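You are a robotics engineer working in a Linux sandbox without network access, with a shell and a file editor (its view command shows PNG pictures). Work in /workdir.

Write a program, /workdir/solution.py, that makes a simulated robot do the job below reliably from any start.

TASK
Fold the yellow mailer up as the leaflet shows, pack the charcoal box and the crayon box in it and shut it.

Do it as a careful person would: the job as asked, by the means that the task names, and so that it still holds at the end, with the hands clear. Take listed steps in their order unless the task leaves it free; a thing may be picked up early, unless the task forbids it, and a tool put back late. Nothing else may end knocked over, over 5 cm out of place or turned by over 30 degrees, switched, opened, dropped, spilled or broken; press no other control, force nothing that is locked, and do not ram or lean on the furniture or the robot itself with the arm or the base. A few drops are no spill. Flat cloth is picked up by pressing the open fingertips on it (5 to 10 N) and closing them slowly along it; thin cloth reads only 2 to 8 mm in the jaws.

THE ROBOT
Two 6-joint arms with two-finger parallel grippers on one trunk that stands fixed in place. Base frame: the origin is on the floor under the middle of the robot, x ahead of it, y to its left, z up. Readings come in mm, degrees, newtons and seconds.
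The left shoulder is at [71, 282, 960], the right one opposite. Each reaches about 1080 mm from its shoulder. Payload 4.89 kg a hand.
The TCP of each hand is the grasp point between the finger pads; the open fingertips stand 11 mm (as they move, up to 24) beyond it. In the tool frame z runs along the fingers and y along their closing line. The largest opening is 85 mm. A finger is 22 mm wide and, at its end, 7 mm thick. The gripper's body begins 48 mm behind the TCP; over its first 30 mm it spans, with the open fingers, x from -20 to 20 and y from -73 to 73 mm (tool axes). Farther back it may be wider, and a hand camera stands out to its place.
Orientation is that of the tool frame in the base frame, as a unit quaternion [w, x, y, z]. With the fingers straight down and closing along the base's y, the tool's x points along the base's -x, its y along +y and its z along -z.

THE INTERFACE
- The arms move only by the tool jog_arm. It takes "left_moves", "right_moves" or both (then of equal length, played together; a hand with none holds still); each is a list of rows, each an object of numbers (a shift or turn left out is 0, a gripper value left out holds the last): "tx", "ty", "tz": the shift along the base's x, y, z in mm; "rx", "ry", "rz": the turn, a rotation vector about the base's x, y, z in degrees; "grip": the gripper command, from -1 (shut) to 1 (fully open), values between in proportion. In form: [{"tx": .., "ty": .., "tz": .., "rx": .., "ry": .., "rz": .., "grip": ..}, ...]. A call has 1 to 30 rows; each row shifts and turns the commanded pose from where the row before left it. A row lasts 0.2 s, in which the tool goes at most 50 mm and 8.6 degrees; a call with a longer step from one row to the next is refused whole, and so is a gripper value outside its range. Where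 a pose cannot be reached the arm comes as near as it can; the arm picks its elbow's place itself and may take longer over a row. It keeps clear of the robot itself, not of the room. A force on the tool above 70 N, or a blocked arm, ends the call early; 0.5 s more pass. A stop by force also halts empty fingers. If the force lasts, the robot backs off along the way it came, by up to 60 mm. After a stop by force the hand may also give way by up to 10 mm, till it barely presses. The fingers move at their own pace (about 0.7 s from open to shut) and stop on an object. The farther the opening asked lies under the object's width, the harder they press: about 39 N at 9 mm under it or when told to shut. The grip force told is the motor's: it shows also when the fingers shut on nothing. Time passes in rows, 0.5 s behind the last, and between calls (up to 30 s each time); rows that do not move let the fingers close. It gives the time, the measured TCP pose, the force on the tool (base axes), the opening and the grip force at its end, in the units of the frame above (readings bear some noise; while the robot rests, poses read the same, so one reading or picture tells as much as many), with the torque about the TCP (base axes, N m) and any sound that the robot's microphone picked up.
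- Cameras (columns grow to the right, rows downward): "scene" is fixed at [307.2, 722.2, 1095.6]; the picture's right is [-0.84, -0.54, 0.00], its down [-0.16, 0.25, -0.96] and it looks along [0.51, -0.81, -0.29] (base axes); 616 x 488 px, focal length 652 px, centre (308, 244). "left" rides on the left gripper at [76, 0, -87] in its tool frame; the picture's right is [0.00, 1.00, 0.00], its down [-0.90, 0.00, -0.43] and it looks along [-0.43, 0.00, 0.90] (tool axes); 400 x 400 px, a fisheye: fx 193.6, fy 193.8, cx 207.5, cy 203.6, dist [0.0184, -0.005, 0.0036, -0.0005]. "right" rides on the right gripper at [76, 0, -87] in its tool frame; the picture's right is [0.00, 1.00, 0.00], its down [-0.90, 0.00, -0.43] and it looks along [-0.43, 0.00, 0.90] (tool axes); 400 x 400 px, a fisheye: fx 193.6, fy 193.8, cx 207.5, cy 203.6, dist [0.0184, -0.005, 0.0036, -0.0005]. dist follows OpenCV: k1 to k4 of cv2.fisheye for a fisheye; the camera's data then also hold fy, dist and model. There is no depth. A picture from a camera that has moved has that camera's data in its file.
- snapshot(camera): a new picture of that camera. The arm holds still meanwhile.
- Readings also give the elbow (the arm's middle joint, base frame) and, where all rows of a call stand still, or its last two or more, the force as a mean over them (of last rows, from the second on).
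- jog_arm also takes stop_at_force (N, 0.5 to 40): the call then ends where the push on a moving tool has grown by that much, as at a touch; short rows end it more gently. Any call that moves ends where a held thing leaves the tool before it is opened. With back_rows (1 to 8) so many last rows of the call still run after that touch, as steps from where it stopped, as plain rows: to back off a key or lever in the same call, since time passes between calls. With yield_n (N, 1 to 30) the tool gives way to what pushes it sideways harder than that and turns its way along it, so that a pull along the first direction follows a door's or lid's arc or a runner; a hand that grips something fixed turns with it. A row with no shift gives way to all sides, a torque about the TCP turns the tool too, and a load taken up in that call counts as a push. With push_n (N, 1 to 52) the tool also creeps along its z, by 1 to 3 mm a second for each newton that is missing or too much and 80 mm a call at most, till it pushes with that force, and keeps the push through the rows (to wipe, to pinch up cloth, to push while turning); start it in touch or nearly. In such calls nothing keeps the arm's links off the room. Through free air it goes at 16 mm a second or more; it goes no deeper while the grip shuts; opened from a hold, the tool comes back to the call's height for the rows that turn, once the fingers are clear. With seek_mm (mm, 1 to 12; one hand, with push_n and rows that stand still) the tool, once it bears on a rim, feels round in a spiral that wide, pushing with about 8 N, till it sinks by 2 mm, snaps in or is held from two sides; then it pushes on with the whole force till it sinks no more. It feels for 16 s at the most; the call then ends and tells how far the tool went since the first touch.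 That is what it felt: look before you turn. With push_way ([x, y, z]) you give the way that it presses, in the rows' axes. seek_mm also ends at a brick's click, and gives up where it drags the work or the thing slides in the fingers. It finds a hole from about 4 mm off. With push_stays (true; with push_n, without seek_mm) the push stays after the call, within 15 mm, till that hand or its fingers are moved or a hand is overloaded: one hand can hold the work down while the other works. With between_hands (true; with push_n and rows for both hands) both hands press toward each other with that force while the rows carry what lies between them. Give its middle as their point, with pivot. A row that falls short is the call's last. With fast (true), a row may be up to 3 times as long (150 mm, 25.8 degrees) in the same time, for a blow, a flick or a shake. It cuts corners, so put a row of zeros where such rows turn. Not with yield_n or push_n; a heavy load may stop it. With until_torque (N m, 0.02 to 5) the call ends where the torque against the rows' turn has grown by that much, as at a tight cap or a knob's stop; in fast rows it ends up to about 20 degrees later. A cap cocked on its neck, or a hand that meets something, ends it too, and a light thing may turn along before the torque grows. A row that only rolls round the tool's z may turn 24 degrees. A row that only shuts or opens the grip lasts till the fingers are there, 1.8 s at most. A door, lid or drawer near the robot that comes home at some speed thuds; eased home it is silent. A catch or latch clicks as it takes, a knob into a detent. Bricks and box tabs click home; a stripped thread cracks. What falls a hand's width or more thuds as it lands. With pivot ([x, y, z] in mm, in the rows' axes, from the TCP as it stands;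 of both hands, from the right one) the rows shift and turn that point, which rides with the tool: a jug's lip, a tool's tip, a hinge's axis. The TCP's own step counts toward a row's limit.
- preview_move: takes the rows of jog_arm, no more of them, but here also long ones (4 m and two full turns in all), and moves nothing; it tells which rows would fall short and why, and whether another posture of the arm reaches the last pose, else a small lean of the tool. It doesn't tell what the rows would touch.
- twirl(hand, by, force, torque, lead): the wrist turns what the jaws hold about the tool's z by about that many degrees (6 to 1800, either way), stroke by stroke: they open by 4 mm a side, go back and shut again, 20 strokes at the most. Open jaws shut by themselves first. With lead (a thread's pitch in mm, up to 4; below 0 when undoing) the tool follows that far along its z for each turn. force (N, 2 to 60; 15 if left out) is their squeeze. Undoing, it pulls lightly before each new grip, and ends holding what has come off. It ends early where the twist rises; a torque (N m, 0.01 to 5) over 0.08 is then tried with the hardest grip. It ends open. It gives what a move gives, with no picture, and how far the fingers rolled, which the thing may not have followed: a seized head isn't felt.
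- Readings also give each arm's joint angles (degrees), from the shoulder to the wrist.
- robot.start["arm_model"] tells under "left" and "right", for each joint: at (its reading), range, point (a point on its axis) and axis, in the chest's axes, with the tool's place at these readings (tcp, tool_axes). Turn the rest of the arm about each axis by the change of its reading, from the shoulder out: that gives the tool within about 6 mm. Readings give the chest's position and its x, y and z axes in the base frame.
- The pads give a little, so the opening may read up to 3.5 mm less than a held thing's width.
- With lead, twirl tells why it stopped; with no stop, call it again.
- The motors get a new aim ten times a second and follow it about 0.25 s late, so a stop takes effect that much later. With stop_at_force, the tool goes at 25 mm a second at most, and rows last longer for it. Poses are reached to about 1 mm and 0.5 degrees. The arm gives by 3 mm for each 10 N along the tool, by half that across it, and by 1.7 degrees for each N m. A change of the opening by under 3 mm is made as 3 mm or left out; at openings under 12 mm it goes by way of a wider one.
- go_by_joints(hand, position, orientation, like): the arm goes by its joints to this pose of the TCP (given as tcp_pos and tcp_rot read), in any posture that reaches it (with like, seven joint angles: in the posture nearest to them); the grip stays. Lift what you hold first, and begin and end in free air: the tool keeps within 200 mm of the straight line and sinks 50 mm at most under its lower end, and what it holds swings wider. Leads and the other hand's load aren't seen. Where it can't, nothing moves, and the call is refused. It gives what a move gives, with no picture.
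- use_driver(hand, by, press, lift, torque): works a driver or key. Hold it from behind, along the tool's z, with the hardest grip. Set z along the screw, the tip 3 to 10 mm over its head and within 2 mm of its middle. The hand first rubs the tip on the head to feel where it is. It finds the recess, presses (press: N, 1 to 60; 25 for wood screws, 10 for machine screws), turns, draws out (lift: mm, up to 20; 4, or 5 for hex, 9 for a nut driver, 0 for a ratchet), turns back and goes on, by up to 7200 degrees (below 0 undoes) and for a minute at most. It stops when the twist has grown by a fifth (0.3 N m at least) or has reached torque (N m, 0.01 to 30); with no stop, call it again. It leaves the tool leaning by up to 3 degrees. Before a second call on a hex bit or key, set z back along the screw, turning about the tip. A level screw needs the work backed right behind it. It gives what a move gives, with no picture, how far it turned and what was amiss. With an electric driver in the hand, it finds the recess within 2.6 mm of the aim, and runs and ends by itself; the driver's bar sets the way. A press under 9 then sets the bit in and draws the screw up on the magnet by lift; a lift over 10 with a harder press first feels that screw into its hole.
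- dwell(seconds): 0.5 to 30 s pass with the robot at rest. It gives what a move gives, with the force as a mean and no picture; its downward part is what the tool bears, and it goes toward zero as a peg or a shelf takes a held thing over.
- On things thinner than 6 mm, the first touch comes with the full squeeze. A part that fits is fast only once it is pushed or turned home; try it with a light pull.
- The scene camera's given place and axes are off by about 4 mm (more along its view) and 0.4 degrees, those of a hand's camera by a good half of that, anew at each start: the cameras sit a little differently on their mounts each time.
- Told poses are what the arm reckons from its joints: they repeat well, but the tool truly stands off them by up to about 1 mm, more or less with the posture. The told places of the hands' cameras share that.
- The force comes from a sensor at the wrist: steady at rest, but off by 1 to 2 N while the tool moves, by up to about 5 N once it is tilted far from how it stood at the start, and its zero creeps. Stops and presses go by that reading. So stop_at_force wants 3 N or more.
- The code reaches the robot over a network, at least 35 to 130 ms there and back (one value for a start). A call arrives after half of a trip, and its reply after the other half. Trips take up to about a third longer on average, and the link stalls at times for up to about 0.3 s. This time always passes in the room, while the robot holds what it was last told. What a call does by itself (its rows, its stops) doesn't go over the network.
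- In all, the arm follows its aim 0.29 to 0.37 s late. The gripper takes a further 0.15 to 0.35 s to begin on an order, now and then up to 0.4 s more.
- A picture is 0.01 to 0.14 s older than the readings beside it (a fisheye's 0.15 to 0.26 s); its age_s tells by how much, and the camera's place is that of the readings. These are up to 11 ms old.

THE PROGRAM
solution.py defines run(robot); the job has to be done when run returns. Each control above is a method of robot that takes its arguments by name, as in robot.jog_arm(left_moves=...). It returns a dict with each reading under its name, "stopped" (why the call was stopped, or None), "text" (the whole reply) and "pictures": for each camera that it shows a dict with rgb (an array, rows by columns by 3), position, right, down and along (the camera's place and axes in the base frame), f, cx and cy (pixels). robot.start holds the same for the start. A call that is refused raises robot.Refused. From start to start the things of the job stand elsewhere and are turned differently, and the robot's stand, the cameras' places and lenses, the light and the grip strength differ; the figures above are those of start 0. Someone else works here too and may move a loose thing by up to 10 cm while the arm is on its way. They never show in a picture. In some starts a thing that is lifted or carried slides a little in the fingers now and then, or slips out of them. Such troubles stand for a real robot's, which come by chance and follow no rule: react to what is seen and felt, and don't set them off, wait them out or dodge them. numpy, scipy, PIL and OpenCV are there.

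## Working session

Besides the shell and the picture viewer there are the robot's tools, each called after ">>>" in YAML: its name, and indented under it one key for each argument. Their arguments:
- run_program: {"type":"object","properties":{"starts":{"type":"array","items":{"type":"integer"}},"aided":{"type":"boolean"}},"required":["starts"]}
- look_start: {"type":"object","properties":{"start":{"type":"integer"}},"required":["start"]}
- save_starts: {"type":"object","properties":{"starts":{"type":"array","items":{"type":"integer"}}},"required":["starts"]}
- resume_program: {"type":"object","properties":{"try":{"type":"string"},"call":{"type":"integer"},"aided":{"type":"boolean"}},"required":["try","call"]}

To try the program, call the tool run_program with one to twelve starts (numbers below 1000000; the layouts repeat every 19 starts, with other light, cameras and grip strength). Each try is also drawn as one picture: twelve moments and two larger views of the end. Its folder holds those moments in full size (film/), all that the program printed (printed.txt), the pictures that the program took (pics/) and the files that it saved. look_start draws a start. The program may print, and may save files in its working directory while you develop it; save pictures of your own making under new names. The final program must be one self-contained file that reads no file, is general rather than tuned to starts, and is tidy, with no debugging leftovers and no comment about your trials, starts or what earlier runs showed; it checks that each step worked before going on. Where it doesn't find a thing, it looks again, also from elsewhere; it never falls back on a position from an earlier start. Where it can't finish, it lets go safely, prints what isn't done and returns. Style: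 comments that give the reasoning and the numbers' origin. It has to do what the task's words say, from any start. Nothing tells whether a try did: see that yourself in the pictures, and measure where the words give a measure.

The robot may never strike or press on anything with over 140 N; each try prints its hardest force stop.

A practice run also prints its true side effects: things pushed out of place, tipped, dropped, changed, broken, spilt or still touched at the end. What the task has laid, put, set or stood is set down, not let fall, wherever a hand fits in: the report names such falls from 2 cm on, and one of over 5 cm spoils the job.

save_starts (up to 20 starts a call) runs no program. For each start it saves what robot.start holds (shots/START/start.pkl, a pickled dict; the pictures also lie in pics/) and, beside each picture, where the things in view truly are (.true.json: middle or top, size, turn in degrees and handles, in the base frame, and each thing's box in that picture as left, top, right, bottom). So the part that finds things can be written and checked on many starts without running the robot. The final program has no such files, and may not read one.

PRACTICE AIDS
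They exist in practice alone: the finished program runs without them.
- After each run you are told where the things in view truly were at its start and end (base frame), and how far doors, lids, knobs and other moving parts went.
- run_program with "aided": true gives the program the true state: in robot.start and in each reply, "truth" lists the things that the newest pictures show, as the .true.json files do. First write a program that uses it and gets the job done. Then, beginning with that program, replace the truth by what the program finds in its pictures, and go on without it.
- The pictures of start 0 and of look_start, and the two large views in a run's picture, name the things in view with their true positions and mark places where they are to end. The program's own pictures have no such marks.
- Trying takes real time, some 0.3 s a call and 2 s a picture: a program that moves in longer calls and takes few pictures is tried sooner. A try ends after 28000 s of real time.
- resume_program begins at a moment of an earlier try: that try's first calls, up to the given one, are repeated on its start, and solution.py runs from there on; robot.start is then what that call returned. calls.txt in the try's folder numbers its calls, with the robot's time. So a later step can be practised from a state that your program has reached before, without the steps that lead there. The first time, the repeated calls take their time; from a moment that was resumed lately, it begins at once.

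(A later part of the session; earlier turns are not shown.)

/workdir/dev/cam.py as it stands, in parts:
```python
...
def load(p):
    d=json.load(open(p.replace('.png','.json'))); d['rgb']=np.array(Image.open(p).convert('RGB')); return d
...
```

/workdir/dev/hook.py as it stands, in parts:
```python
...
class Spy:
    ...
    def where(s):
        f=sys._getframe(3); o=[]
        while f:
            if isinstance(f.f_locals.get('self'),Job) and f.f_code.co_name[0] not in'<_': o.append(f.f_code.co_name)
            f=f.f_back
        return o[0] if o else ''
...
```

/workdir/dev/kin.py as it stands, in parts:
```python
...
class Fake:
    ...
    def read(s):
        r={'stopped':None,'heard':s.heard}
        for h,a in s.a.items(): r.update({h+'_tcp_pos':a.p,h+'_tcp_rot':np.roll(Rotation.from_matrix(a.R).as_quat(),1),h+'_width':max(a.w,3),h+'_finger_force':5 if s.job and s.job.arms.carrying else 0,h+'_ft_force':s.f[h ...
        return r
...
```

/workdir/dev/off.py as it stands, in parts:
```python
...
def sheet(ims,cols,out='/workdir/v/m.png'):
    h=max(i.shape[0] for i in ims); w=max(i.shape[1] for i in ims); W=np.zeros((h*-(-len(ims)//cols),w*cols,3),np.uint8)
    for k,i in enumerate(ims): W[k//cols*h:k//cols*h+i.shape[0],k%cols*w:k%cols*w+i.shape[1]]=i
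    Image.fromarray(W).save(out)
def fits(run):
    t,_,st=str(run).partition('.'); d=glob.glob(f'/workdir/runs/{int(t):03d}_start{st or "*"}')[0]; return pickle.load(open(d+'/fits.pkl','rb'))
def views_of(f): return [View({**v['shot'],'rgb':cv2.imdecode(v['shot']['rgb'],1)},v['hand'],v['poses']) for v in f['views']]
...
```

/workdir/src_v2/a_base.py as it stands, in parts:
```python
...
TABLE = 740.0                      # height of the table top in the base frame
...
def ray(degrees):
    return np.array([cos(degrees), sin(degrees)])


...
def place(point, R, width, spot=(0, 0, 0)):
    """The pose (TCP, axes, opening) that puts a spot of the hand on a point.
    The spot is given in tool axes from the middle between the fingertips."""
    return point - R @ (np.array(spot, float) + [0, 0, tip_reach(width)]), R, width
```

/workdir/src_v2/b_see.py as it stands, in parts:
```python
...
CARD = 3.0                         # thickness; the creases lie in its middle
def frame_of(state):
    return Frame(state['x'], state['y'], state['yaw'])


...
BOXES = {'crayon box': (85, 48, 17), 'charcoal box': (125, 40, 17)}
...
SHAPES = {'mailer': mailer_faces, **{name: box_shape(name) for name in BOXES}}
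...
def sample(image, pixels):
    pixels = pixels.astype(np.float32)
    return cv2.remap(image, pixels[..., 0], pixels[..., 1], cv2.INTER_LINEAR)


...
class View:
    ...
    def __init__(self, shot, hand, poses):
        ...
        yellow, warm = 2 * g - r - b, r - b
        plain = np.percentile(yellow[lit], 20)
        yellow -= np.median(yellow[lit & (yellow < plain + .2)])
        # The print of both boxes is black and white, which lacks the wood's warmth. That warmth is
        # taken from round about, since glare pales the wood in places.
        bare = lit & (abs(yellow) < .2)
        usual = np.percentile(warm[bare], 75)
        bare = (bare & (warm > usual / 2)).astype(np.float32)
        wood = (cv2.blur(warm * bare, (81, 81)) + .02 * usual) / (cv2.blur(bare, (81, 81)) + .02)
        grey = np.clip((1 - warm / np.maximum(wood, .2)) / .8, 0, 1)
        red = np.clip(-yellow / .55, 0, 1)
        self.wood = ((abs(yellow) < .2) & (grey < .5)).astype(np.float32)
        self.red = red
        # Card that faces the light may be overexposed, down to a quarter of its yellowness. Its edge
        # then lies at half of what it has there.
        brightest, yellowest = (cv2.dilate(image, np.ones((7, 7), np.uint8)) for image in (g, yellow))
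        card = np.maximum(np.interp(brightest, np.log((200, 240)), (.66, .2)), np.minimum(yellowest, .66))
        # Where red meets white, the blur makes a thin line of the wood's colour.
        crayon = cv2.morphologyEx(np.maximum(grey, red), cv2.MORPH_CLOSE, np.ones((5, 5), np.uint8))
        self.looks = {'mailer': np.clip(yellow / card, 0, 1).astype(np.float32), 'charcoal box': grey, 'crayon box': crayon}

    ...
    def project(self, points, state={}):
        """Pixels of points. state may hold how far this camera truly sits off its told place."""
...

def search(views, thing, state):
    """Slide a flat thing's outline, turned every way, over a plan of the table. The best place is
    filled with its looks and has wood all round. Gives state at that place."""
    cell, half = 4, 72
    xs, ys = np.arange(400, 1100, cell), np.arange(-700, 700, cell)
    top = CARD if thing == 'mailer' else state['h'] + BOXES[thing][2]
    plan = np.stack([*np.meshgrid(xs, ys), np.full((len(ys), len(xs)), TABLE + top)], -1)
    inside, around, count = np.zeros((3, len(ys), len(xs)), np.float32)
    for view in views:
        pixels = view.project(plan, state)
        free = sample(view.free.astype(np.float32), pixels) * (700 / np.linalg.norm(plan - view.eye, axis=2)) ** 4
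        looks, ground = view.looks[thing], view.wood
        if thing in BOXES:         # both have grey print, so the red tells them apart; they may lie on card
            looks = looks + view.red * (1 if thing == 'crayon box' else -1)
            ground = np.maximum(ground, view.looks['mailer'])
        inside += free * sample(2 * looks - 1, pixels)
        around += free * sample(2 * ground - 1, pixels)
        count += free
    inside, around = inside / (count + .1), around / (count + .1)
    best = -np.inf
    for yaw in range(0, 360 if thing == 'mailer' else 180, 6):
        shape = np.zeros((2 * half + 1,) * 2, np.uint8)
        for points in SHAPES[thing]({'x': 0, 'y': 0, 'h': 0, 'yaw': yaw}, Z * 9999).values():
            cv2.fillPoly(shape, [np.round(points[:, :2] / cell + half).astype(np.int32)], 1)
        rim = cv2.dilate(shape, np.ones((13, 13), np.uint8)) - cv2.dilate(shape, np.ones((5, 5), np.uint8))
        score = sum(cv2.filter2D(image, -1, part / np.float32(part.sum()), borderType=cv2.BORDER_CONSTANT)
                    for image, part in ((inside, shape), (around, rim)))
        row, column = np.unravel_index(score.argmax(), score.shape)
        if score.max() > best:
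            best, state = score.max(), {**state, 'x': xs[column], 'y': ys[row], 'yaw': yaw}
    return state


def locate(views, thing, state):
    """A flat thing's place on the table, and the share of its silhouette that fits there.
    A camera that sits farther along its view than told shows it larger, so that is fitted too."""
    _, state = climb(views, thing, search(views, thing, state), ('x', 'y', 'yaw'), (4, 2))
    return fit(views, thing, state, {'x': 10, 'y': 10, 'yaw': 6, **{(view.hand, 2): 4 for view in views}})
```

View /workdir/v/m.png

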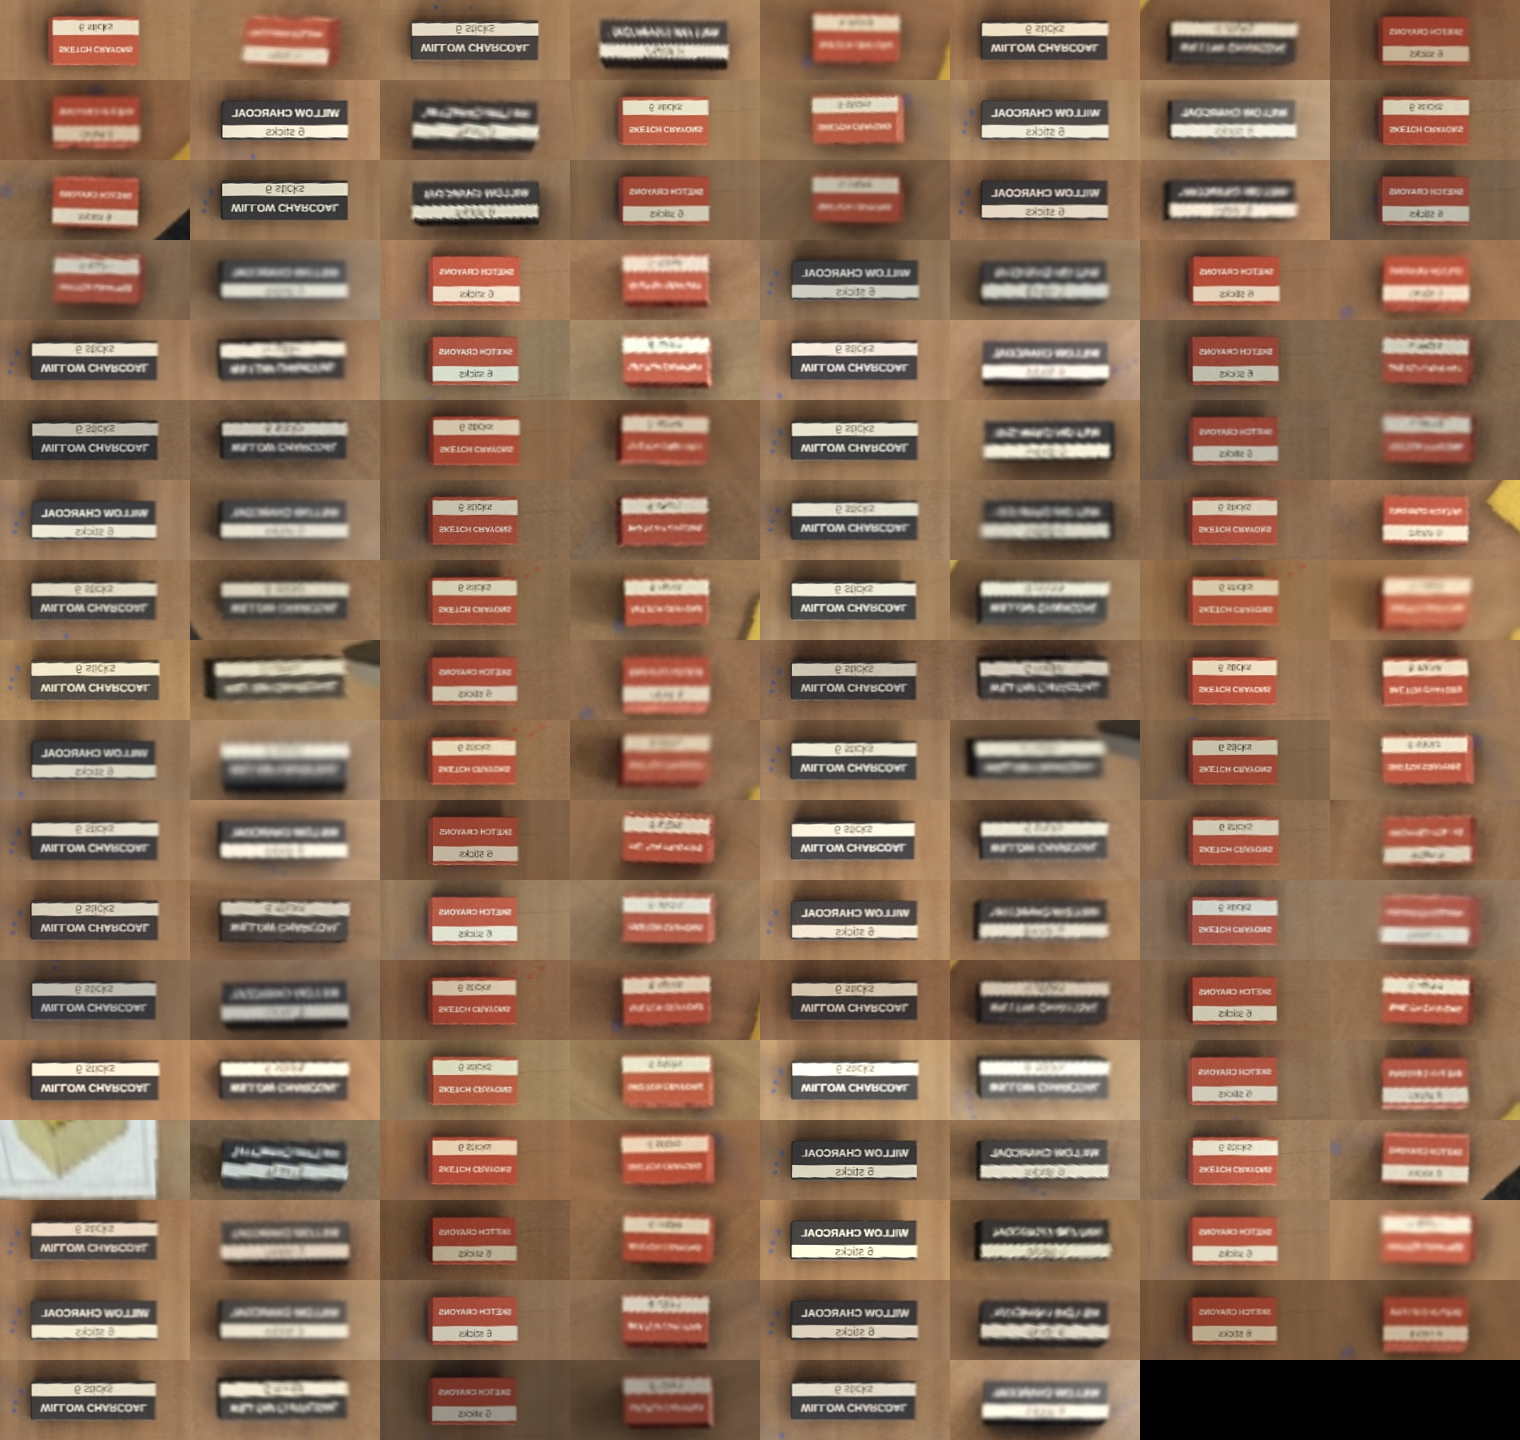

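```bash
cd /workdir && python3 - <<'E'
p='src/b_see.py'; s=open(p).read()
a=s.index('def search('); b=s.index('def locate(')
s=s[:a]+'''def search(views, thing, state):
    """Slide a flat thing's outline, turned every way, over a plan of the table. The best place is
    filled with its looks and has wood all round. Gives state at that place."""
    cell, half = 4, 72 if thing == 'mailer' else 24
    xs, ys = np.arange(400, 1100, cell), np.arange(-700, 700, cell)
    top = CARD if thing == 'mailer' else state['h'] + BOXES[thing][2]
    plan = np.stack([*np.meshgrid(xs, ys), np.full((len(ys), len(xs)), TABLE + top)], -1)
    layers, count = 0, .1
    for view in views:
        pixels = view.project(plan, state)
        free = sample(view.free.astype(np.float32), pixels) * (700 / np.linalg.norm(plan - view.eye, axis=2)) ** 4
        looks, ground = view.looks[thing], view.wood
        if thing in BOXES:         # both have grey print, so the red tells them apart; they may lie on card
            looks = looks + view.red * (1 if thing == 'crayon box' else -1)
            ground = np.maximum(ground, view.looks['mailer'])
        layers += free * np.array([sample(image, pixels) for image in (2 * looks - 1, 2 * ground - 1, view.light)])
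        count += free
    inside, around, light = (layers / count).astype(np.float32)

    def mean(layer, part):
        return cv2.filter2D(layer, -1, part / np.float32(part.sum()), borderType=cv2.BORDER_CONSTANT)
    best, grid = -np.inf, cell * (np.dstack(np.indices((2 * half + 1,) * 2)[::-1]) - half)
    for yaw in range(0, 360, 6):
        shape = np.zeros(grid.shape[:2], np.uint8)
        for points in SHAPES[thing]({'x': 0, 'y': 0, 'h': 0, 'yaw': yaw}, Z * 9999).values():
            cv2.fillPoly(shape, [np.round(points[:, :2] / cell + half).astype(np.int32)], 1)
        rim = cv2.dilate(shape, np.ones((13, 13), np.uint8)) - cv2.dilate(shape, np.ones((5, 5), np.uint8))
        score = mean(inside, shape) + mean(around, rim)
        if thing in BOXES:         # floor, glare and leaflet are grey too, but lack the white band along a third of a box's top
            band = shape * (grid @ ray(yaw + 90) > BOXES[thing][1] / 6)
            score += np.clip((mean(light, band) - mean(light, shape - band)) / CC, -1, 1)*WW
        row, column = np.unravel_index(score.argmax(), score.shape)
        if score.max() > best:
            best, state = score.max(), {**state, 'x': xs[column], 'y': ys[row], 'yaw': yaw}
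    return state


'''+s[b:]
s=s.replace("        self.red = red\n","        self.red, self.light = red, g - np.median(g[lit])\n")
s=s.replace('/ CC','/ float(os.environ.get("CC",.5))').replace('*WW','*float(os.environ.get("WW",1))')
open(p,'w').write(s)
E
M=.6 python3 dev/evals.py src
```

```text
crayon 215 margin pct [0.62, 0.87, 1.18, 1.37] share p5 0.84 close err mean 1.75 max 4.8 yaw 0.7
charco 228 margin pct [0.05, 0.21, 0.5, 0.66] share p5 0.60 close err mean 2.11 max 5.3 yaw 1.8
048.3 19 1 charco 1 eye 148 T share 0.27(0.25) err 244.6 good 1.36 bad 1.66 (480, 316) ref 725,396
048.2 283 12 charco 1 eye 146 T share 0.44(0.44) err 163.8 good 1.83 bad 1.98 (540, 392) ref 684,455
044.28 19 1 charco 1 eye 147 - share 0.55(0.55) err 30.2 good 1.81 bad 1.77 (496, 220) ref 488,316
044.19 296 12 charco 1 eye 147 - share 1.00(1.00) err 0.2 good 2.00 bad 1.91 (544, 392) ref 690,379
039.4 4 -1 charco 2 eye 352 T share 0.80(0.62) err 4.9 good 2.17 bad 2.08 (488, -180) ref 714,335
048.4 4 -1 charco 2 eye 352 T share 0.81(0.81) err 5.1 good 2.21 bad 2.08 (484, -140) ref 714,335
048.6 19 1 charco 1 eye 148 T share 0.99(0.99) err 1.9 good 2.10 bad 1.97 (500, 380) ref 688,355
048.9 307 12 charco 2 eye 353 T share 0.53(0.53) err 1.3 good 2.20 bad 2.07 (488, -144) ref 621,175
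047.101 19 1 charco 1 eye 148 - share 0.90(0.90) err 0.0 good 2.23 bad 2.08 (508, 352) ref 693,357
041.0 292 12 charco 1 eye 148 T share 1.00(1.00) err 1.1 good 2.21 bad 2.02 (540, 376) ref 690,380
039.6 19 1 charco 1 eye 147 T share 0.96(0.98) err 2.4 good 2.18 bad 1.98 (500, 372) ref 688,355
048.0 298 12 charco 1 eye 147 T share 1.00(1.00) err 1.0 good 2.23 bad 2.02 (540, 380) ref 690,380
048.9 19 1 charco 1 eye 147 T share 0.83(0.83) err 3.6 good 2.17 bad 1.95 (500, 332) ref 671,371
044.21 281 12 charco 1 eye 146 - share 1.00(1.00) err 0.3 good 2.24 bad 2.02 (544, 384) ref 691,379
041.13 272 12 charco 1 eye 147 T share 1.00(1.00) err 0.6 good 2.17 bad 1.93 (536, 384) ref 689,380
047.33 4 -1 charco 2 eye 352 - share 0.81(0.82) err 0.3 good 2.01 bad 1.75 (484, 392) ref 880,416
044.25 19 1 charco 1 eye 146 - share 0.80(0.70) err 1.8 good 2.33 bad 2.07 (504, 368) ref 688,358
047.52 4 -1 charco 2 eye 352 - share 0.98(0.98) err 0.0 good 2.31 bad 2.05 (488, 140) ref 879,411
047.203 277 12 charco 1 eye 147 - share 0.98(0.98) err 0.0 good 2.17 bad 1.90 (536, 408) ref 687,379
044.31 4 -1 charco 2 eye 352 - share 0.70(0.56) err 0.2 good 2.33 bad 2.05 (488, 152) ref 818,214
041.9 19 1 charco 1 eye 147 T share 0.86(0.78) err 3.0 good 2.22 bad 1.93 (496, 332) ref 671,371
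041.12 4 -1 charco 2 eye 353 T share 0.60(0.52) err 5.5 good 2.29 bad 2.00 (488, 144) ref 817,216
041.17 19 1 charco 1 eye 148 T share 0.98(0.96) err 4.6 good 2.02 bad 1.73 (504, 292) ref 684,341
047.713 286 12 charco 1 eye 147 - share 1.00(1.00) err 0.0 good 2.23 bad 1.93 (536, 356) ref 686,380
041.11 4 -1 charco 2 eye 353 T share 0.97(0.93) err 4.9 good 2.34 bad 2.04 (488, -148) ref 684,391
047.611 19 1 charco 1 eye 147 - share 0.94(0.94) err 0.0 good 1.87 bad 1.56 (476, 308) ref 578,390
039.2 288 14 charco 1 eye 147 T share 0.98(0.98) err 1.9 good 2.30 bad 1.98 (540, 384) ref 687,381
041.16 281 12 charco 1 eye 147 T share 1.00(1.00) err 1.7 good 2.20 bad 1.89 (540, 364) ref 690,379
048.10 288 12 charco 1 eye 147 T share 0.99(0.99) err 0.4 good 2.16 bad 1.84 (536, 392) ref 690,380
048.11 4 -1 charco 2 eye 352 T share 0.97(0.97) err 5.3 good 2.36 bad 2.04 (488, 144) ref 684,391
048.10 19 1 charco 1 eye 147 T share 0.96(0.96) err 1.2 good 2.16 bad 1.82 (548, 388) ref 688,325
041.10 19 1 charco 1 eye 148 T share 0.96(0.96) err 1.1 good 2.17 bad 1.83 (548, 388) ref 688,325
048.9 4 -1 charco 2 eye 352 T share 0.83(0.83) err 1.7 good 2.44 bad 2.09 (488, 148) ref 671,371
047.917 4 -1 charco 2 eye 353 - share 0.70(0.70) err 0.0 good 2.40 bad 2.04 (480, 180) ref 831,260
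041.15 4 -1 crayon 2 eye 352 T share 0.85(0.73) err 1.6 good 3.14 bad 2.78 (844, 348) ref 667,-207
044.24 329 12 charco 2 eye 353 - share 0.72(0.70) err 0.3 good 2.48 bad 2.10 (488, -148) ref 616,231
047.611 22 1 charco 1 eye 148 - share 0.98(0.98) err 0.0 good 2.12 bad 1.74 (456, 496) ref 561,391
047.611 4 -1 charco 2 eye 352 - share 0.90(0.90) err 0.0 good 2.51 bad 2.13 (492, -140) ref 638,378
044.28 4 -1 charco 2 eye 352 - share 0.79(0.80) err 2.3 good 2.51 bad 2.13 (488, -140) ref 672,369
041.7 4 -1 charco 2 eye 352 T share 0.75(0.66) err 2.8 good 2.44 bad 2.05 (484, -144) ref 793,324
044.22 4 -1 charco 2 eye 352 - share 0.92(0.82) err 3.9 good 2.41 bad 2.01 (488, -136) ref 644,381
044.27 4 -1 charco 2 eye 352 - share 0.79(0.66) err 2.9 good 2.44 bad 2.04 (488, 148) ref 762,323
044.29 288 12 charco 1 eye 148 - share 1.00(1.00) err 0.5 good 2.28 bad 1.87 (536, 368) ref 687,380
041.18 279 12 charco 1 eye 147 T share 1.00(0.98) err 1.0 good 2.18 bad 1.77 (552, 408) ref 686,380
044.24 4 -1 charco 2 eye 352 - share 0.91(0.70) err 0.2 good 2.56 bad 2.14 (488, 184) ref 835,262
041.9 4 -1 charco 2 eye 352 T share 0.84(0.83) err 0.7 good 2.49 bad 2.08 (488, 148) ref 671,371
041.13 19 1 charco 1 eye 147 T share 1.00(0.93) err 2.5 good 2.14 bad 1.72 (544, 248) ref 653,277
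044.21 4 -1 charco 2 eye 353 - share 0.73(0.72) err 0.4 good 2.39 bad 1.96 (532, 480) ref 859,269
044.19 4 -1 charco 2 eye 353 - share 0.62(0.55) err 0.4 good 2.43 bad 1.99 (532, 464) ref 814,296
044.29 19 1 charco 1 eye 147 - share 0.98(0.96) err 0.5 good 2.26 bad 1.82 (548, 380) ref 688,328
039.4 26 1 charco 1 eye 234 T share 0.95(0.86) err 2.4 good 2.32 bad 1.86 (488, 476) ref 690,379
039.5 4 -1 charco 2 eye 352 T share 0.65(0.52) err 3.0 good 2.41 bad 1.94 (484, -184) ref 834,260
048.3 24 1 charco 2 eye 354 T share 0.93(0.93) err 5.4 good 2.53 bad 2.06 (488, 160) ref 725,396
044.22 19 1 charco 1 eye 147 - share 0.96(0.96) err 1.0 good 1.93 bad 1.46 (464, 460) ref 639,384
047.1019 4 -1 charco 2 eye 352 - share 0.89(0.89) err 0.0 good 2.56 bad 2.09 (492, -180) ref 813,216
047.407 4 -1 charco 2 eye 353 - share 0.81(0.81) err 0.0 good 2.46 bad 1.99 (484, 188) ref 761,329
048.7 4 -1 charco 2 eye 353 T share 0.74(0.74) err 2.8 good 2.54 bad 2.05 (488, -180) ref 793,324
048.3 4 -1 charco 2 eye 353 T share 0.93(0.93) err 3.4 good 2.54 bad 2.05 (488, 160) ref 639,381
039.8 4 -1 charco 2 eye 353 T share 0.84(0.70) err 3.1 good 2.48 bad 1.97 (488, 144) ref 763,326
041.0 4 -1 charco 2 eye 353 T share 0.71(0.68) err 0.9 good 2.46 bad 1.95 (536, 448) ref 812,296
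041.18 19 1 charco 1 eye 148 T share 0.98(0.89) err 2.2 good 2.03 bad 1.52 (532, 252) ref 699,319
048.11 19 1 charco 1 eye 147 T share 1.00(1.00) err 2.3 good 2.27 bad 1.75 (500, 432) ref 684,391
048.0 4 -1 charco 2 eye 353 T share 0.73(0.73) err 0.5 good 2.48 bad 1.96 (532, 452) ref 812,296
041.17 4 -1 charco 2 eye 352 T share 0.95(0.87) err 0.8 good 2.53 bad 2.01 (488, -144) ref 684,341
044.20 28 1 charco 1 eye 233 - share 0.92(0.94) err 0.9 good 2.46 bad 1.94 (488, 464) ref 689,380
047.101 4 -1 charco 2 eye 352 - share 0.93(0.93) err 0.0 good 2.63 bad 2.11 (488, 124) ref 689,352
044.23 4 -1 charco 2 eye 353 - share 0.88(0.83) err 2.2 good 2.60 bad 2.08 (488, -136) ref 715,334
048.5 4 -1 charco 2 eye 352 T share 0.65(0.65) err 3.4 good 2.47 bad 1.95 (484, 184) ref 834,260
048.8 4 -1 charco 2 eye 352 T share 0.86(0.86) err 2.9 good 2.53 bad 2.00 (488, 144) ref 763,326
047.33 28 1 charco 1 eye 234 - share 0.93(0.93) err 0.0 good 2.31 bad 1.77 (484, 588) ref 689,484
044.26 4 -1 charco 2 eye 353 - share 0.58(0.62) err 0.9 good 2.50 bad 1.97 (484, 192) ref 790,324
041.10 4 -1 charco 2 eye 352 T share 0.93(0.84) err 3.3 good 2.50 bad 1.96 (536, 484) ref 688,325
048.10 4 -1 charco 2 eye 353 T share 0.94(0.94) err 3.3 good 2.50 bad 1.96 (532, 476) ref 688,325
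039.2 19 1 charco 1 eye 147 T share 0.60(0.57) err 3.9 good 2.07 bad 1.53 (548, 460) ref 861,270
048.4 28 1 charco 1 eye 234 T share 0.96(0.96) err 1.4 good 2.39 bad 1.84 (484, 480) ref 690,379
048.6 4 -1 charco 2 eye 352 T share 0.91(0.91) err 3.3 good 2.46 bad 1.90 (484, 352) ref 688,355
044.28 22 1 charco 1 eye 147 - share 1.00(1.00) err 7.9 good 1.82 bad 1.26 (496, 216) ref 750,375
048.9 310 12 charco 1 eye 148 T share 1.00(1.00) err 0.4 good 2.15 bad 1.60 (460, 264) ref 621,175
048.3 27 1 charco 1 eye 148 T share 0.99(0.99) err 4.6 good 2.33 bad 1.76 (492, 476) ref 725,396
041.1 28 1 charco 1 eye 234 T share 0.95(0.89) err 3.2 good 2.49 bad 1.93 (488, 480) ref 690,388
048.1 28 1 charco 1 eye 233 T share 0.96(0.96) err 3.5 good 2.49 bad 1.92 (488, 468) ref 689,388
047.305 7 0 crayon 1 eye 146 - share 0.78(0.78) err 0.0 good 2.59 bad 2.02 (504, -244) ref 683,-238
041.15 28 1 charco 1 eye 234 T share 0.96(0.95) err 3.8 good 2.48 bad 1.91 (488, 476) ref 691,381
039.3 4 -1 charco 2 eye 352 T share 0.93(0.93) err 3.7 good 2.61 bad 2.03 (488, 164) ref 639,381
047.815 4 -1 charco 2 eye 353 - share 0.97(0.97) err 0.0 good 2.51 bad 1.93 (488, -144) ref 683,342
044.25 4 -1 charco 2 eye 353 - share 0.93(0.93) err 0.3 good 2.70 bad 2.11 (488, 152) ref 690,356
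047.203 4 -1 charco 2 eye 352 - share 0.89(0.89) err 0.0 good 2.57 bad 1.99 (536, 492) ref 656,276
044.22 28 1 charco 1 eye 234 - share 0.95(0.78) err 1.7 good 2.38 bad 1.79 (508, 472) ref 689,378
041.18 4 -1 charco 2 eye 352 T share 0.90(0.70) err 3.0 good 2.49 bad 1.90 (536, 452) ref 699,319
047.713 19 1 charco 1 eye 147 - share 0.98(0.98) err 0.0 good 2.35 bad 1.76 (536, 288) ref 691,328
048.2 324 12 charco 2 eye 353 T share 0.53(1.00) err 0.5 good 2.14 bad 1.55 (532, 228) ref 684,455
048.2 342 12 charco 2 eye 353 T share 0.52(1.00) err 0.6 good 2.15 bad 1.54 (532, 236) ref 684,455
048.2 360 12 charco 2 eye 353 T share 0.51(1.00) err 0.4 good 2.15 bad 1.53 (532, 220) ref 684,455
048.2 288 12 charco 2 eye 352 T share 0.51(0.73) err 0.6 good 2.14 bad 1.52 (532, 236) ref 684,455
048.2 306 12 charco 2 eye 353 T share 0.53(1.00) err 0.9 good 2.16 bad 1.51 (532, 236) ref 684,455
044.20 7 0 crayon 1 eye 147 - share 0.95(0.54) err 10.9 good 2.98 bad 1.90 (496, -240) ref 685,-245
044.25 276 12 charco 1 eye 146 - share 0.98(0.73) err 9.2 good 2.31 bad 1.21 (660, 580) ref 679,379
048.11 4 -1 crayon 2 eye 352 T share 0.96(0.96) err 10.7 good 3.65 bad 2.35 (620, 608) ref 652,-408
```

```bash
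cd /workdir && cat > /tmp/a.py <<'E'
import os
exec(open('/workdir/dev/off.py').read())
ims=[]
for r,n in(('48.4',4),('48.3',19),('44.19',296),('44.28',19),('44.28',22)):
    f=[f for f in fits(r) if f['n']==n and f['thing']=='charcoal box'][0]
    for v in views_of(f):
        e=(np.stack([v.looks['charcoal box'],v.wood,v.looks['mailer']],-1)*255).astype(np.uint8); e[~v.free]//=3
        ims+=[v.shot['rgb'],e]
sheet(ims[:12],4)
E
python3 /tmp/a.py
```

```text
(no output)
```

View /workdir/v/m.png

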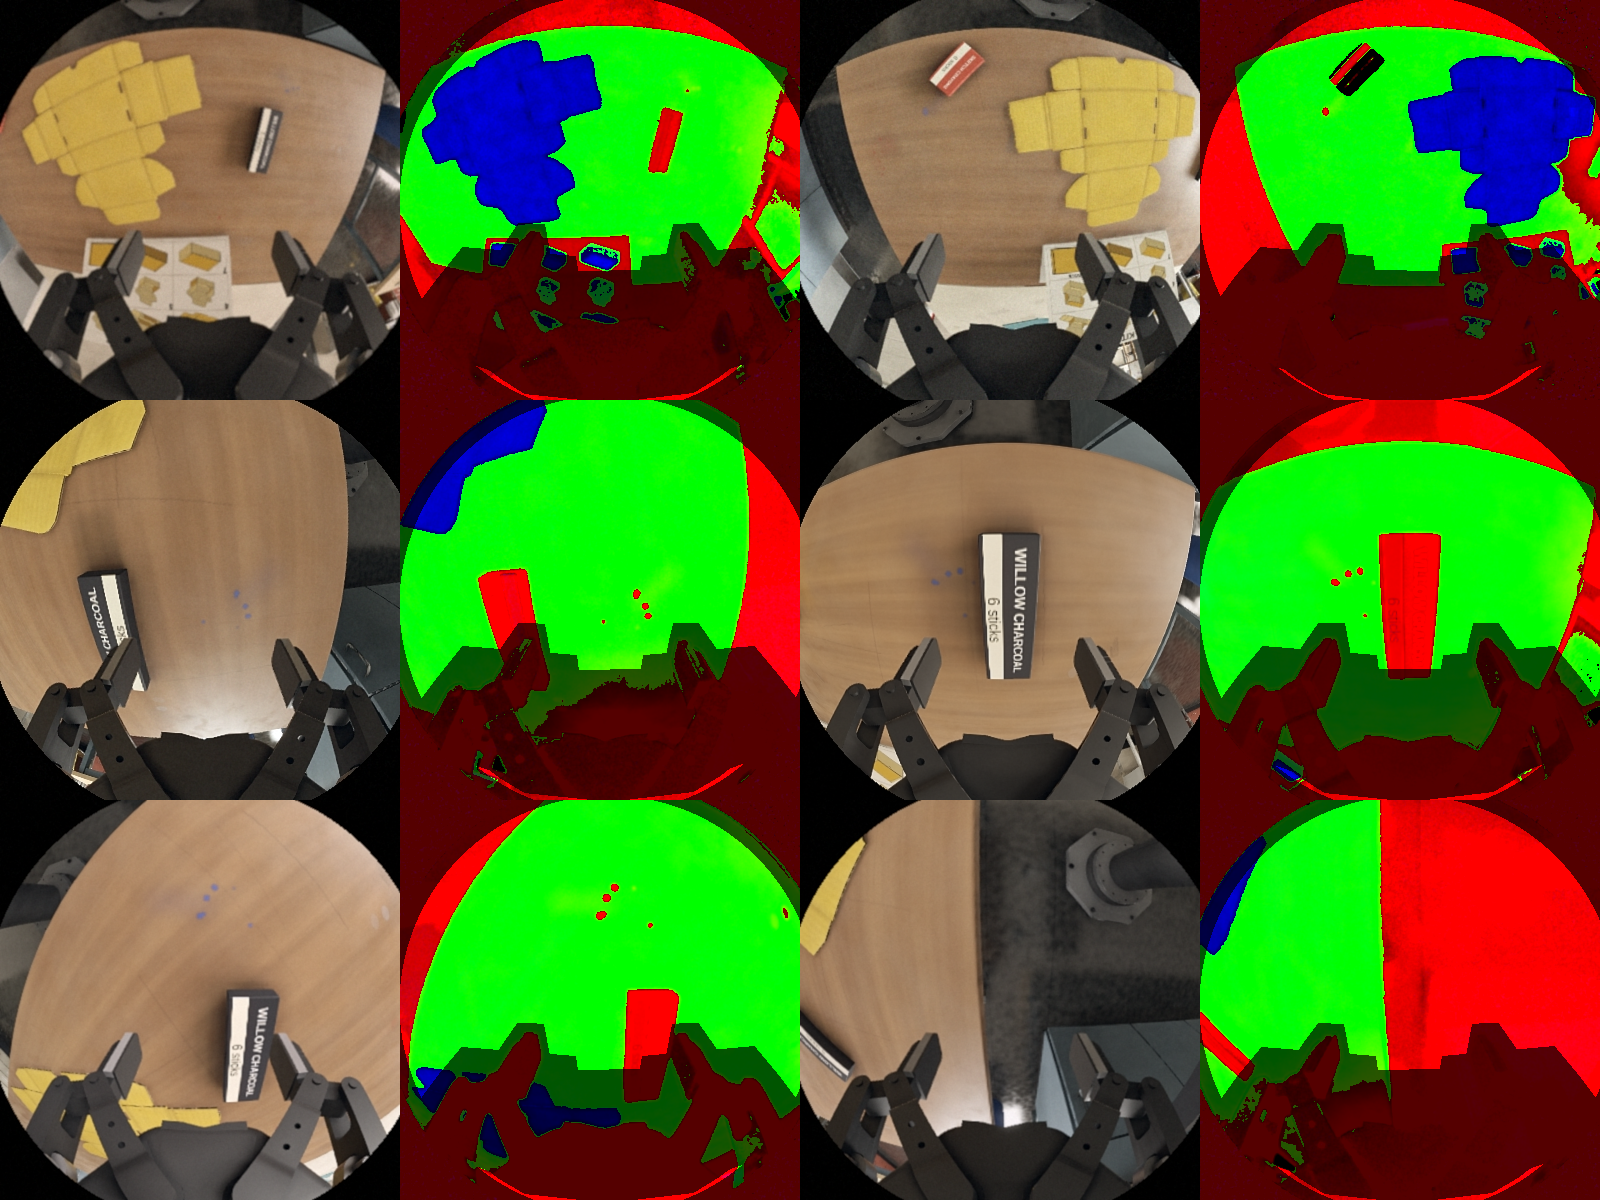

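```bash
cd /workdir && python3 - <<'E'
p='src/b_see.py'; s=open(p).read()
s=s.replace("""        wood = (cv2.blur(warm * bare, (81, 81)) + .02 * usual) / (cv2.blur(bare, (81, 81)) + .02)
        grey = np.clip((1 - warm / np.maximum(wood, .2)) / .8, 0, 1)
""","""
        def of_wood(image, far_off):
            return (cv2.blur(image * bare, (81, 81)) + .02 * far_off) / (cv2.blur(bare, (81, 81)) + .02)
        grey = np.clip((1 - warm / np.maximum(of_wood(warm, usual), .2)) / .8, 0, 1)
""")
s=s.replace("self.red, self.light = red, g - np.median(g[lit])","self.red, self.light = (red > .8).astype(np.float32), g - of_wood(g, np.median(g[lit]))")
s=s.replace("np.clip((mean(light, band) - mean(light, shape - band)) / float(os.environ.get(\"CC\",.5)), -1, 1)","np.clip(np.minimum(mean(light, band), -mean(light, shape - band)) / float(os.environ.get(\"CC\",.2)), 0, 1)")
open(p,'w').write(s)
E
M=.8 python3 dev/evals.py src | head -30
```

```text
crayon 215 margin pct [-0.26, 0.32, 0.78, 1.24] share p5 0.80 close err mean 1.75 max 4.8 yaw 0.7
charco 228 margin pct [0.16, 0.34, 0.8, 1.1] share p5 0.63 close err mean 2.23 max 5.6 yaw 1.7
041.15 4 -1 crayon 2 eye 352 T share 0.39(0.73) err 576.8 good 1.76 bad 2.58 (844, 352) ref 667,-207
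047.509 4 -1 crayon 2 eye 353 - share 0.17(0.89) err 599.7 good 2.01 bad 2.62 (848, 348) ref 669,-204
041.16 4 -1 crayon 2 eye 352 T share 0.35(0.62) err 458.2 good 1.95 bad 2.23 (792, 280) ref 806,-187
044.28 19 1 charco 1 eye 147 - share 0.94(0.55) err 246.3 good 1.00 bad 1.24 (724, 376) ref 488,316
041.17 4 -1 crayon 2 eye 352 T share 0.37(0.72) err 616.4 good 2.21 bad 2.38 (684, 340) ref 792,-284
047.815 4 -1 crayon 2 eye 353 - share 0.45(0.91) err 618.5 good 2.33 bad 2.36 (684, 344) ref 793,-285
041.18 4 -1 crayon 2 eye 352 T share 0.32(0.78) err 670.2 good 2.38 bad 2.39 (696, 312) ref 868,-338
041.0 292 12 charco 1 eye 148 T share 1.00(1.00) err 1.1 good 2.00 bad 1.87 (656, 544) ref 690,380
048.0 298 12 charco 1 eye 147 T share 1.00(1.00) err 1.0 good 2.02 bad 1.87 (656, 544) ref 690,380
047.713 19 1 charco 1 eye 147 - share 0.98(0.98) err 0.0 good 1.69 bad 1.51 (560, 468) ref 691,328
048.6 4 -1 crayon 2 eye 352 T share 0.87(0.87) err 6.5 good 2.44 bad 2.19 (684, 328) ref 789,-286
044.27 4 -1 crayon 2 eye 352 - share 0.93(0.85) err 1.1 good 2.34 bad 2.07 (740, 328) ref 735,-370
048.2 19 1 charco 1 eye 147 T share 0.66(0.66) err 3.7 good 1.35 bad 1.08 (1052, 208) ref 861,270
039.6 4 -1 crayon 2 eye 352 T share 0.86(0.78) err 6.4 good 2.54 bad 2.25 (684, 332) ref 789,-286
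048.2 260 11 crayon 1 eye 147 T share 0.99(0.99) err 0.7 good 1.91 bad 1.62 (576, -244) ref 691,-380
044.20 4 -1 crayon 2 eye 352 - share 0.88(0.57) err 2.8 good 2.73 bad 2.44 (784, 324) ref 681,-237
041.13 19 1 charco 1 eye 147 T share 1.00(0.93) err 2.5 good 1.57 bad 1.27 (556, 392) ref 653,277
048.2 283 12 charco 1 eye 146 T share 0.60(0.44) err 5.5 good 1.53 bad 1.22 (572, 492) ref 684,455
047.101 322 12 charco 1 eye 148 - share 1.00(1.00) err 0.0 good 1.59 bad 1.29 (676, 584) ref 689,379
047.917 19 1 charco 1 eye 147 - share 1.00(1.00) err 0.0 good 1.52 bad 1.21 (824, 588) ref 833,258
039.2 19 1 charco 1 eye 147 T share 0.60(0.57) err 3.9 good 1.39 bad 1.07 (1048, 196) ref 861,270
047.305 19 1 charco 1 eye 147 - share 0.85(0.85) err 0.0 good 1.40 bad 1.07 (1040, 224) ref 797,331
039.2 265 13 crayon 1 eye 148 T share 0.99(1.00) err 1.4 good 1.91 bad 1.58 (576, -244) ref 691,-380
044.22 4 -1 crayon 2 eye 352 - share 0.90(0.86) err 3.0 good 2.62 bad 2.29 (644, 360) ref 618,-416
047.203 19 1 charco 1 eye 147 - share 0.98(0.98) err 0.0 good 1.67 bad 1.33 (560, 412) ref 657,277
048.6 19 1 charco 1 eye 148 T share 0.99(0.99) err 1.9 good 1.46 bad 1.12 (480, 500) ref 688,355
048.4 4 -1 crayon 2 eye 352 T share 0.82(0.82) err 0.5 good 2.27 bad 1.93 (704, 320) ref 582,-315
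047.305 4 -1 crayon 2 eye 352 - share 0.60(0.60) err 0.0 good 2.76 bad 2.41 (796, 336) ref 685,-236Exception ignored on flushing sys.stdout:
BrokenPipeError: [Errno 32] Broken pipe
```

```bash
cd /workdir && cat > /tmp/a.py <<'E'
import os
exec(open('/workdir/dev/off.py').read())
code=open('/workdir/src/b_see.py').read().replace("self.red, self.light = (red > .8).astype(np.float32),","self.red, self.light = red,"); exec(code)
rows={b:[] for b in BOXES}
runs=[d.split('/')[-2].replace('_start','.') for d in sorted(glob.glob('/workdir/runs/04[1478]*/fits.pkl'))]
for r in runs:
  for f in fits(r):
    if f['thing']=='mailer' or f['share']<.6 or f['after']['x']>950 or f['after']['x']<520: continue
    V=views_of(f); a=f['after']; v=min(V,key=lambda v:abs(v.eye[1]-a['y'])); F=frame_of(a); L,W,_=BOXES[f['thing']]
    u,w=np.meshgrid(np.arange(-95,95,2),np.arange(-50,50,2))
    px=v.project(np.stack([u,w,u*0+17],-1)@F.R.T+F.origin,a); S=lambda im:sample(im.astype(np.float32),px)
    sh=(abs(u)<L/2)&(abs(w)<W/2); rim=(abs(u)<L/2+24)&(abs(w)<W/2+24)&~((abs(u)<L/2+8)&(abs(w)<W/2+8)); li=S(v.light)
    band=max([sh&(s*w>W/6) for s in(-1,1)],key=lambda b:li[b].mean())
    rows[f['thing']].append((v.eye[2]-TABLE,S(v.looks[f['thing']])[sh].mean(),S(v.red)[sh&~band].mean(),S(np.maximum(v.wood,v.looks['mailer']))[rim].mean(),S(v.free)[rim].mean(),li[band].mean(),li[sh&~band].mean()))
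np.set_printoptions(precision=2)
for b,R in rows.items():
    R=np.array(R)
    for nm,m in(('close',R[:,0]<200),('far',R[:,0]>300)):
        print(b,nm,m.sum(),'looks red ground free band rest'); print(np.percentile(R[m,1:],(0,5,50,95,100),axis=0))
E
python3 /tmp/a.py
```

```text
crayon box close 96 looks red ground free band rest
[[ 0.68  0.55  0.89  0.63 -0.24 -0.29]
 [ 0.76  0.64  0.98  0.63  0.44  0.01]
 [ 0.86  0.73  1.    0.68  0.54  0.06]
 [ 0.92  0.78  1.    0.79  0.72  0.14]
 [ 0.99  0.99  1.    0.86  0.74  0.2 ]]
crayon box far 49 looks red ground free band rest
[[ 0.69  0.6   0.93  0.96 -0.27 -0.32]
 [ 0.77  0.61  0.97  0.99  0.44 -0.14]
 [ 0.83  0.7   1.    1.    0.56 -0.05]
 [ 0.88  0.78  1.    1.    0.63  0.06]
 [ 0.98  0.97  1.    1.    0.66  0.09]]
charcoal box close 98 looks red ground free band rest
[[ 0.76  0.06  0.37  0.36  0.36 -0.19]
 [ 0.89  0.07  0.79  0.65  0.43 -0.15]
 [ 0.97  0.1   0.99  0.68  0.67 -0.06]
 [ 1.    0.15  1.    0.7   0.88  0.1 ]
 [ 1.    0.18  1.    0.74  0.9   0.16]]
charcoal box far 46 looks red ground free band rest
[[ 0.79  0.04  0.89  0.67  0.33 -0.2 ]
 [ 0.89  0.05  0.94  1.    0.41 -0.19]
 [ 0.94  0.08  1.    1.    0.48 -0.12]
 [ 0.98  0.1   1.    1.    0.59 -0.  ]
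 [ 0.98  0.11  1.    1.    0.65  0.01]]
```

```bash
cd /workdir && python3 - <<'E'
p='src/b_see.py'; s=open(p).read()
s=s.replace("(red > .8).astype(np.float32)","np.clip(2 * red - .5, 0, 1)")
s=s.replace("np.minimum(mean(light, band), -mean(light, shape - band)) / float(os.environ.get(\"CC\",.2))","(mean(light, band) - np.maximum(mean(light, shape - band), 0)) / float(os.environ.get(\"CC\",.4))")
s=s.replace("""            ground = np.maximum(ground, view.looks['mailer'])
""","""            ground = np.where(ground + view.looks['mailer'] > .5, 1, np.clip(.5 + 3 * view.light, -1, .5)).astype(np.float32)
""")
open(p,'w').write(s)
E
M=.8 python3 dev/evals.py src 2>&1| head -24
```

```text
crayon 215 margin pct [0.93, 1.14, 1.6, 2.13] share p5 0.84 close err mean 1.75 max 4.8 yaw 0.7
charco 228 margin pct [0.27, 0.61, 0.82, 1.05] share p5 0.63 close err mean 2.23 max 5.6 yaw 1.8
044.28 19 1 charco 1 eye 147 - share 0.94(0.55) err 246.3 good 0.79 bad 1.89 (728, 372) ref 488,316
048.2 283 12 charco 1 eye 146 T share 0.60(0.44) err 5.5 good 1.72 bad 1.55 (688, 604) ref 684,455
048.3 19 1 charco 1 eye 148 T share 0.98(0.25) err 5.6 good 1.32 bad 1.08 (736, 228) ref 725,396
047.33 4 -1 charco 2 eye 352 - share 0.81(0.82) err 0.3 good 2.10 bad 1.75 (1004, -192) ref 880,416
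041.13 19 1 charco 1 eye 147 T share 1.00(0.93) err 2.5 good 2.31 bad 1.95 (564, 500) ref 653,277
047.203 19 1 charco 1 eye 147 - share 0.98(0.98) err 0.0 good 2.39 bad 1.88 (568, 516) ref 657,277
048.9 307 12 charco 2 eye 353 T share 0.53(0.53) err 1.3 good 2.36 bad 1.83 (948, 156) ref 621,175
041.7 19 1 charco 1 eye 147 T share 0.95(0.95) err 3.6 good 2.20 bad 1.67 (1004, 228) ref 793,324
044.22 4 -1 charco 2 eye 352 - share 0.92(0.82) err 3.9 good 2.36 bad 1.82 (972, 116) ref 644,381
044.28 22 1 charco 1 eye 147 - share 1.00(1.00) err 6.6 good 1.38 bad 0.79 (648, 192) ref 750,375
044.27 4 -1 charco 2 eye 352 - share 0.79(0.66) err 2.9 good 2.51 bad 1.91 (940, 204) ref 762,323
039.2 288 14 charco 1 eye 147 T share 0.98(0.98) err 1.9 good 2.32 bad 1.71 (652, 536) ref 687,381
048.2 19 1 charco 1 eye 147 T share 0.66(0.66) err 3.7 good 2.22 bad 1.60 (1044, 208) ref 861,270
044.26 4 -1 charco 2 eye 353 - share 0.58(0.62) err 0.9 good 2.52 bad 1.87 (956, 212) ref 790,324
039.2 19 1 charco 1 eye 147 T share 0.60(0.57) err 3.9 good 2.26 bad 1.60 (1048, 208) ref 861,270
039.8 4 -1 charco 2 eye 353 T share 0.84(0.70) err 3.1 good 2.56 bad 1.89 (944, 208) ref 763,326
039.2 4 -1 charco 2 eye 352 T share 0.76(0.68) err 2.6 good 2.36 bad 1.69 (1028, 184) ref 861,270
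048.4 270 12 charco 1 eye 147 T share 1.00(1.00) err 2.4 good 2.27 bad 1.59 (660, 584) ref 690,379
047.713 19 1 charco 1 eye 147 - share 0.98(0.98) err 0.0 good 2.50 bad 1.82 (572, 524) ref 691,328
047.52 4 -1 charco 2 eye 352 - share 0.98(0.98) err 0.0 good 2.40 bad 1.72 (1004, -196) ref 879,411
041.7 4 -1 charco 2 eye 352 T share 0.75(0.66) err 2.8 good 2.52 bad 1.83 (952, 204) ref 793,324
048.7 19 1 charco 1 eye 147 T share 0.95(0.95) err 3.2 good 2.35 bad 1.66 (1012, 232) ref 793,324
```

```bash
cd /workdir && python3 - <<'E'
p='src/b_see.py'; s=open(p).read()
s=s.replace("            score += np.clip((mean(light, band)","            score *= 2 * np.clip((mean(light, band)").replace("score = mean(inside, shape) + mean(around, rim)","score = mean(inside, shape)").replace("        row, column = np.unravel_index(score.argmax()","        score += mean(around, rim)\n        row, column = np.unravel_index(score.argmax()")
open(p,'w').write(s)
E
cat >> dev/evals.py <<'E'
E
cat > /tmp/b.py <<'E'
import pickle,numpy as np
R=pickle.load(open('/tmp/evals_src.pkl','rb'))
for th in('crayon','charco'):
  for nm,c in(('far',lambda x:x['eye']>300),('mid',lambda x:200<x['eye']<300),('close',lambda x:x['eye']<200)):
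    r=[x for x in R if x['thing']==th and c(x) and x['err']<20]
    print(th,nm,len(r),'good',np.sort([x['good'] for x in r])[:6].astype(float).round(2),'bad',np.sort([x['bad'] for x in r])[::-1][:6].astype(float).round(2),'share',np.sort([x['share'] for x in r])[:8].round(2))
E
M=.7 python3 dev/evals.py src 2>&1| head -12; python3 /tmp/b.py
```

```text
crayon 215 margin pct [1.6, 2.0, 2.67, 2.99] share p5 0.84 close err mean 1.75 max 4.8 yaw 0.7
charco 228 margin pct [-0.09, 0.68, 0.95, 1.12] share p5 0.61 close err mean 2.17 max 5.5 yaw 1.8
044.28 19 1 charco 1 eye 147 - share 0.94(0.55) err 246.3 good 0.13 bad 1.29 (728, 372) ref 488,316
048.3 19 1 charco 1 eye 148 T share 0.01(0.25) err 112.5 good 0.82 bad 1.00 (624, 320) ref 725,396
044.28 22 1 charco 1 eye 147 - share 1.00(1.00) err 6.6 good 0.85 bad 1.00 (588, 256) ref 750,375
041.13 19 1 charco 1 eye 147 T share 1.00(0.93) err 2.5 good 1.98 bad 1.91 (564, 496) ref 653,277
047.1019 19 1 charco 1 eye 147 - share 0.98(0.98) err 0.0 good 1.13 bad 1.00 (776, 312) ref 857,185
048.2 283 12 charco 1 eye 146 T share 0.60(0.44) err 5.5 good 1.23 bad 1.00 (620, 328) ref 684,455
047.203 19 1 charco 1 eye 147 - share 0.98(0.98) err 0.0 good 2.12 bad 1.82 (568, 512) ref 657,277
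047.611 19 1 charco 1 eye 147 - share 0.94(0.94) err 0.0 good 1.39 bad 1.00 (636, 280) ref 578,390
047.713 19 1 charco 1 eye 147 - share 0.98(0.98) err 0.0 good 2.31 bad 1.79 (572, 524) ref 691,328
047.33 4 -1 charco 2 eye 352 - share 0.81(0.82) err 0.3 good 1.54 bad 0.99 (640, -164) ref 880,416
crayon far 54 good [3.28 3.56 3.56 3.69 3.7  3.75] bad [2.42 2.19 2.13 2.11 2.07 2.01] share [0.6  0.74 0.79 0.8  0.81 0.82 0.83 0.83]
crayon mid 55 good [3.6  3.62 3.65 3.67 3.72 3.76] bad [1.05 1.04 1.03 1.   1.   1.  ] share [0.79 0.83 0.86 0.87 0.88 0.88 0.88 0.89]
crayon close 106 good [2.97 3.09 3.14 3.52 3.6  3.66] bad [1.9  1.3  1.22 1.21 1.2  1.19] share [0.78 0.85 0.87 0.87 0.88 0.89 0.9  0.91]
charco far 62 good [1.54 1.87 1.92 1.94 1.95 1.97] bad [1.46 1.38 1.33 1.32 1.28 1.28] share [0.51 0.51 0.52 0.53 0.53 0.53 0.58 0.6 ]
charco mid 54 good [2.08 2.08 2.13 2.16 2.17 2.18] bad [1.56 1.23 1.18 1.06 1.04 1.03] share [0.88 0.89 0.9  0.91 0.91 0.91 0.92 0.92]
charco close 110 good [0.85 1.13 1.23 1.39 1.68 1.7 ] bad [1.91 1.82 1.79 1.22 1.19 1.19] share [0.6  0.6  0.66 0.8  0.83 0.84 0.85 0.86]
```

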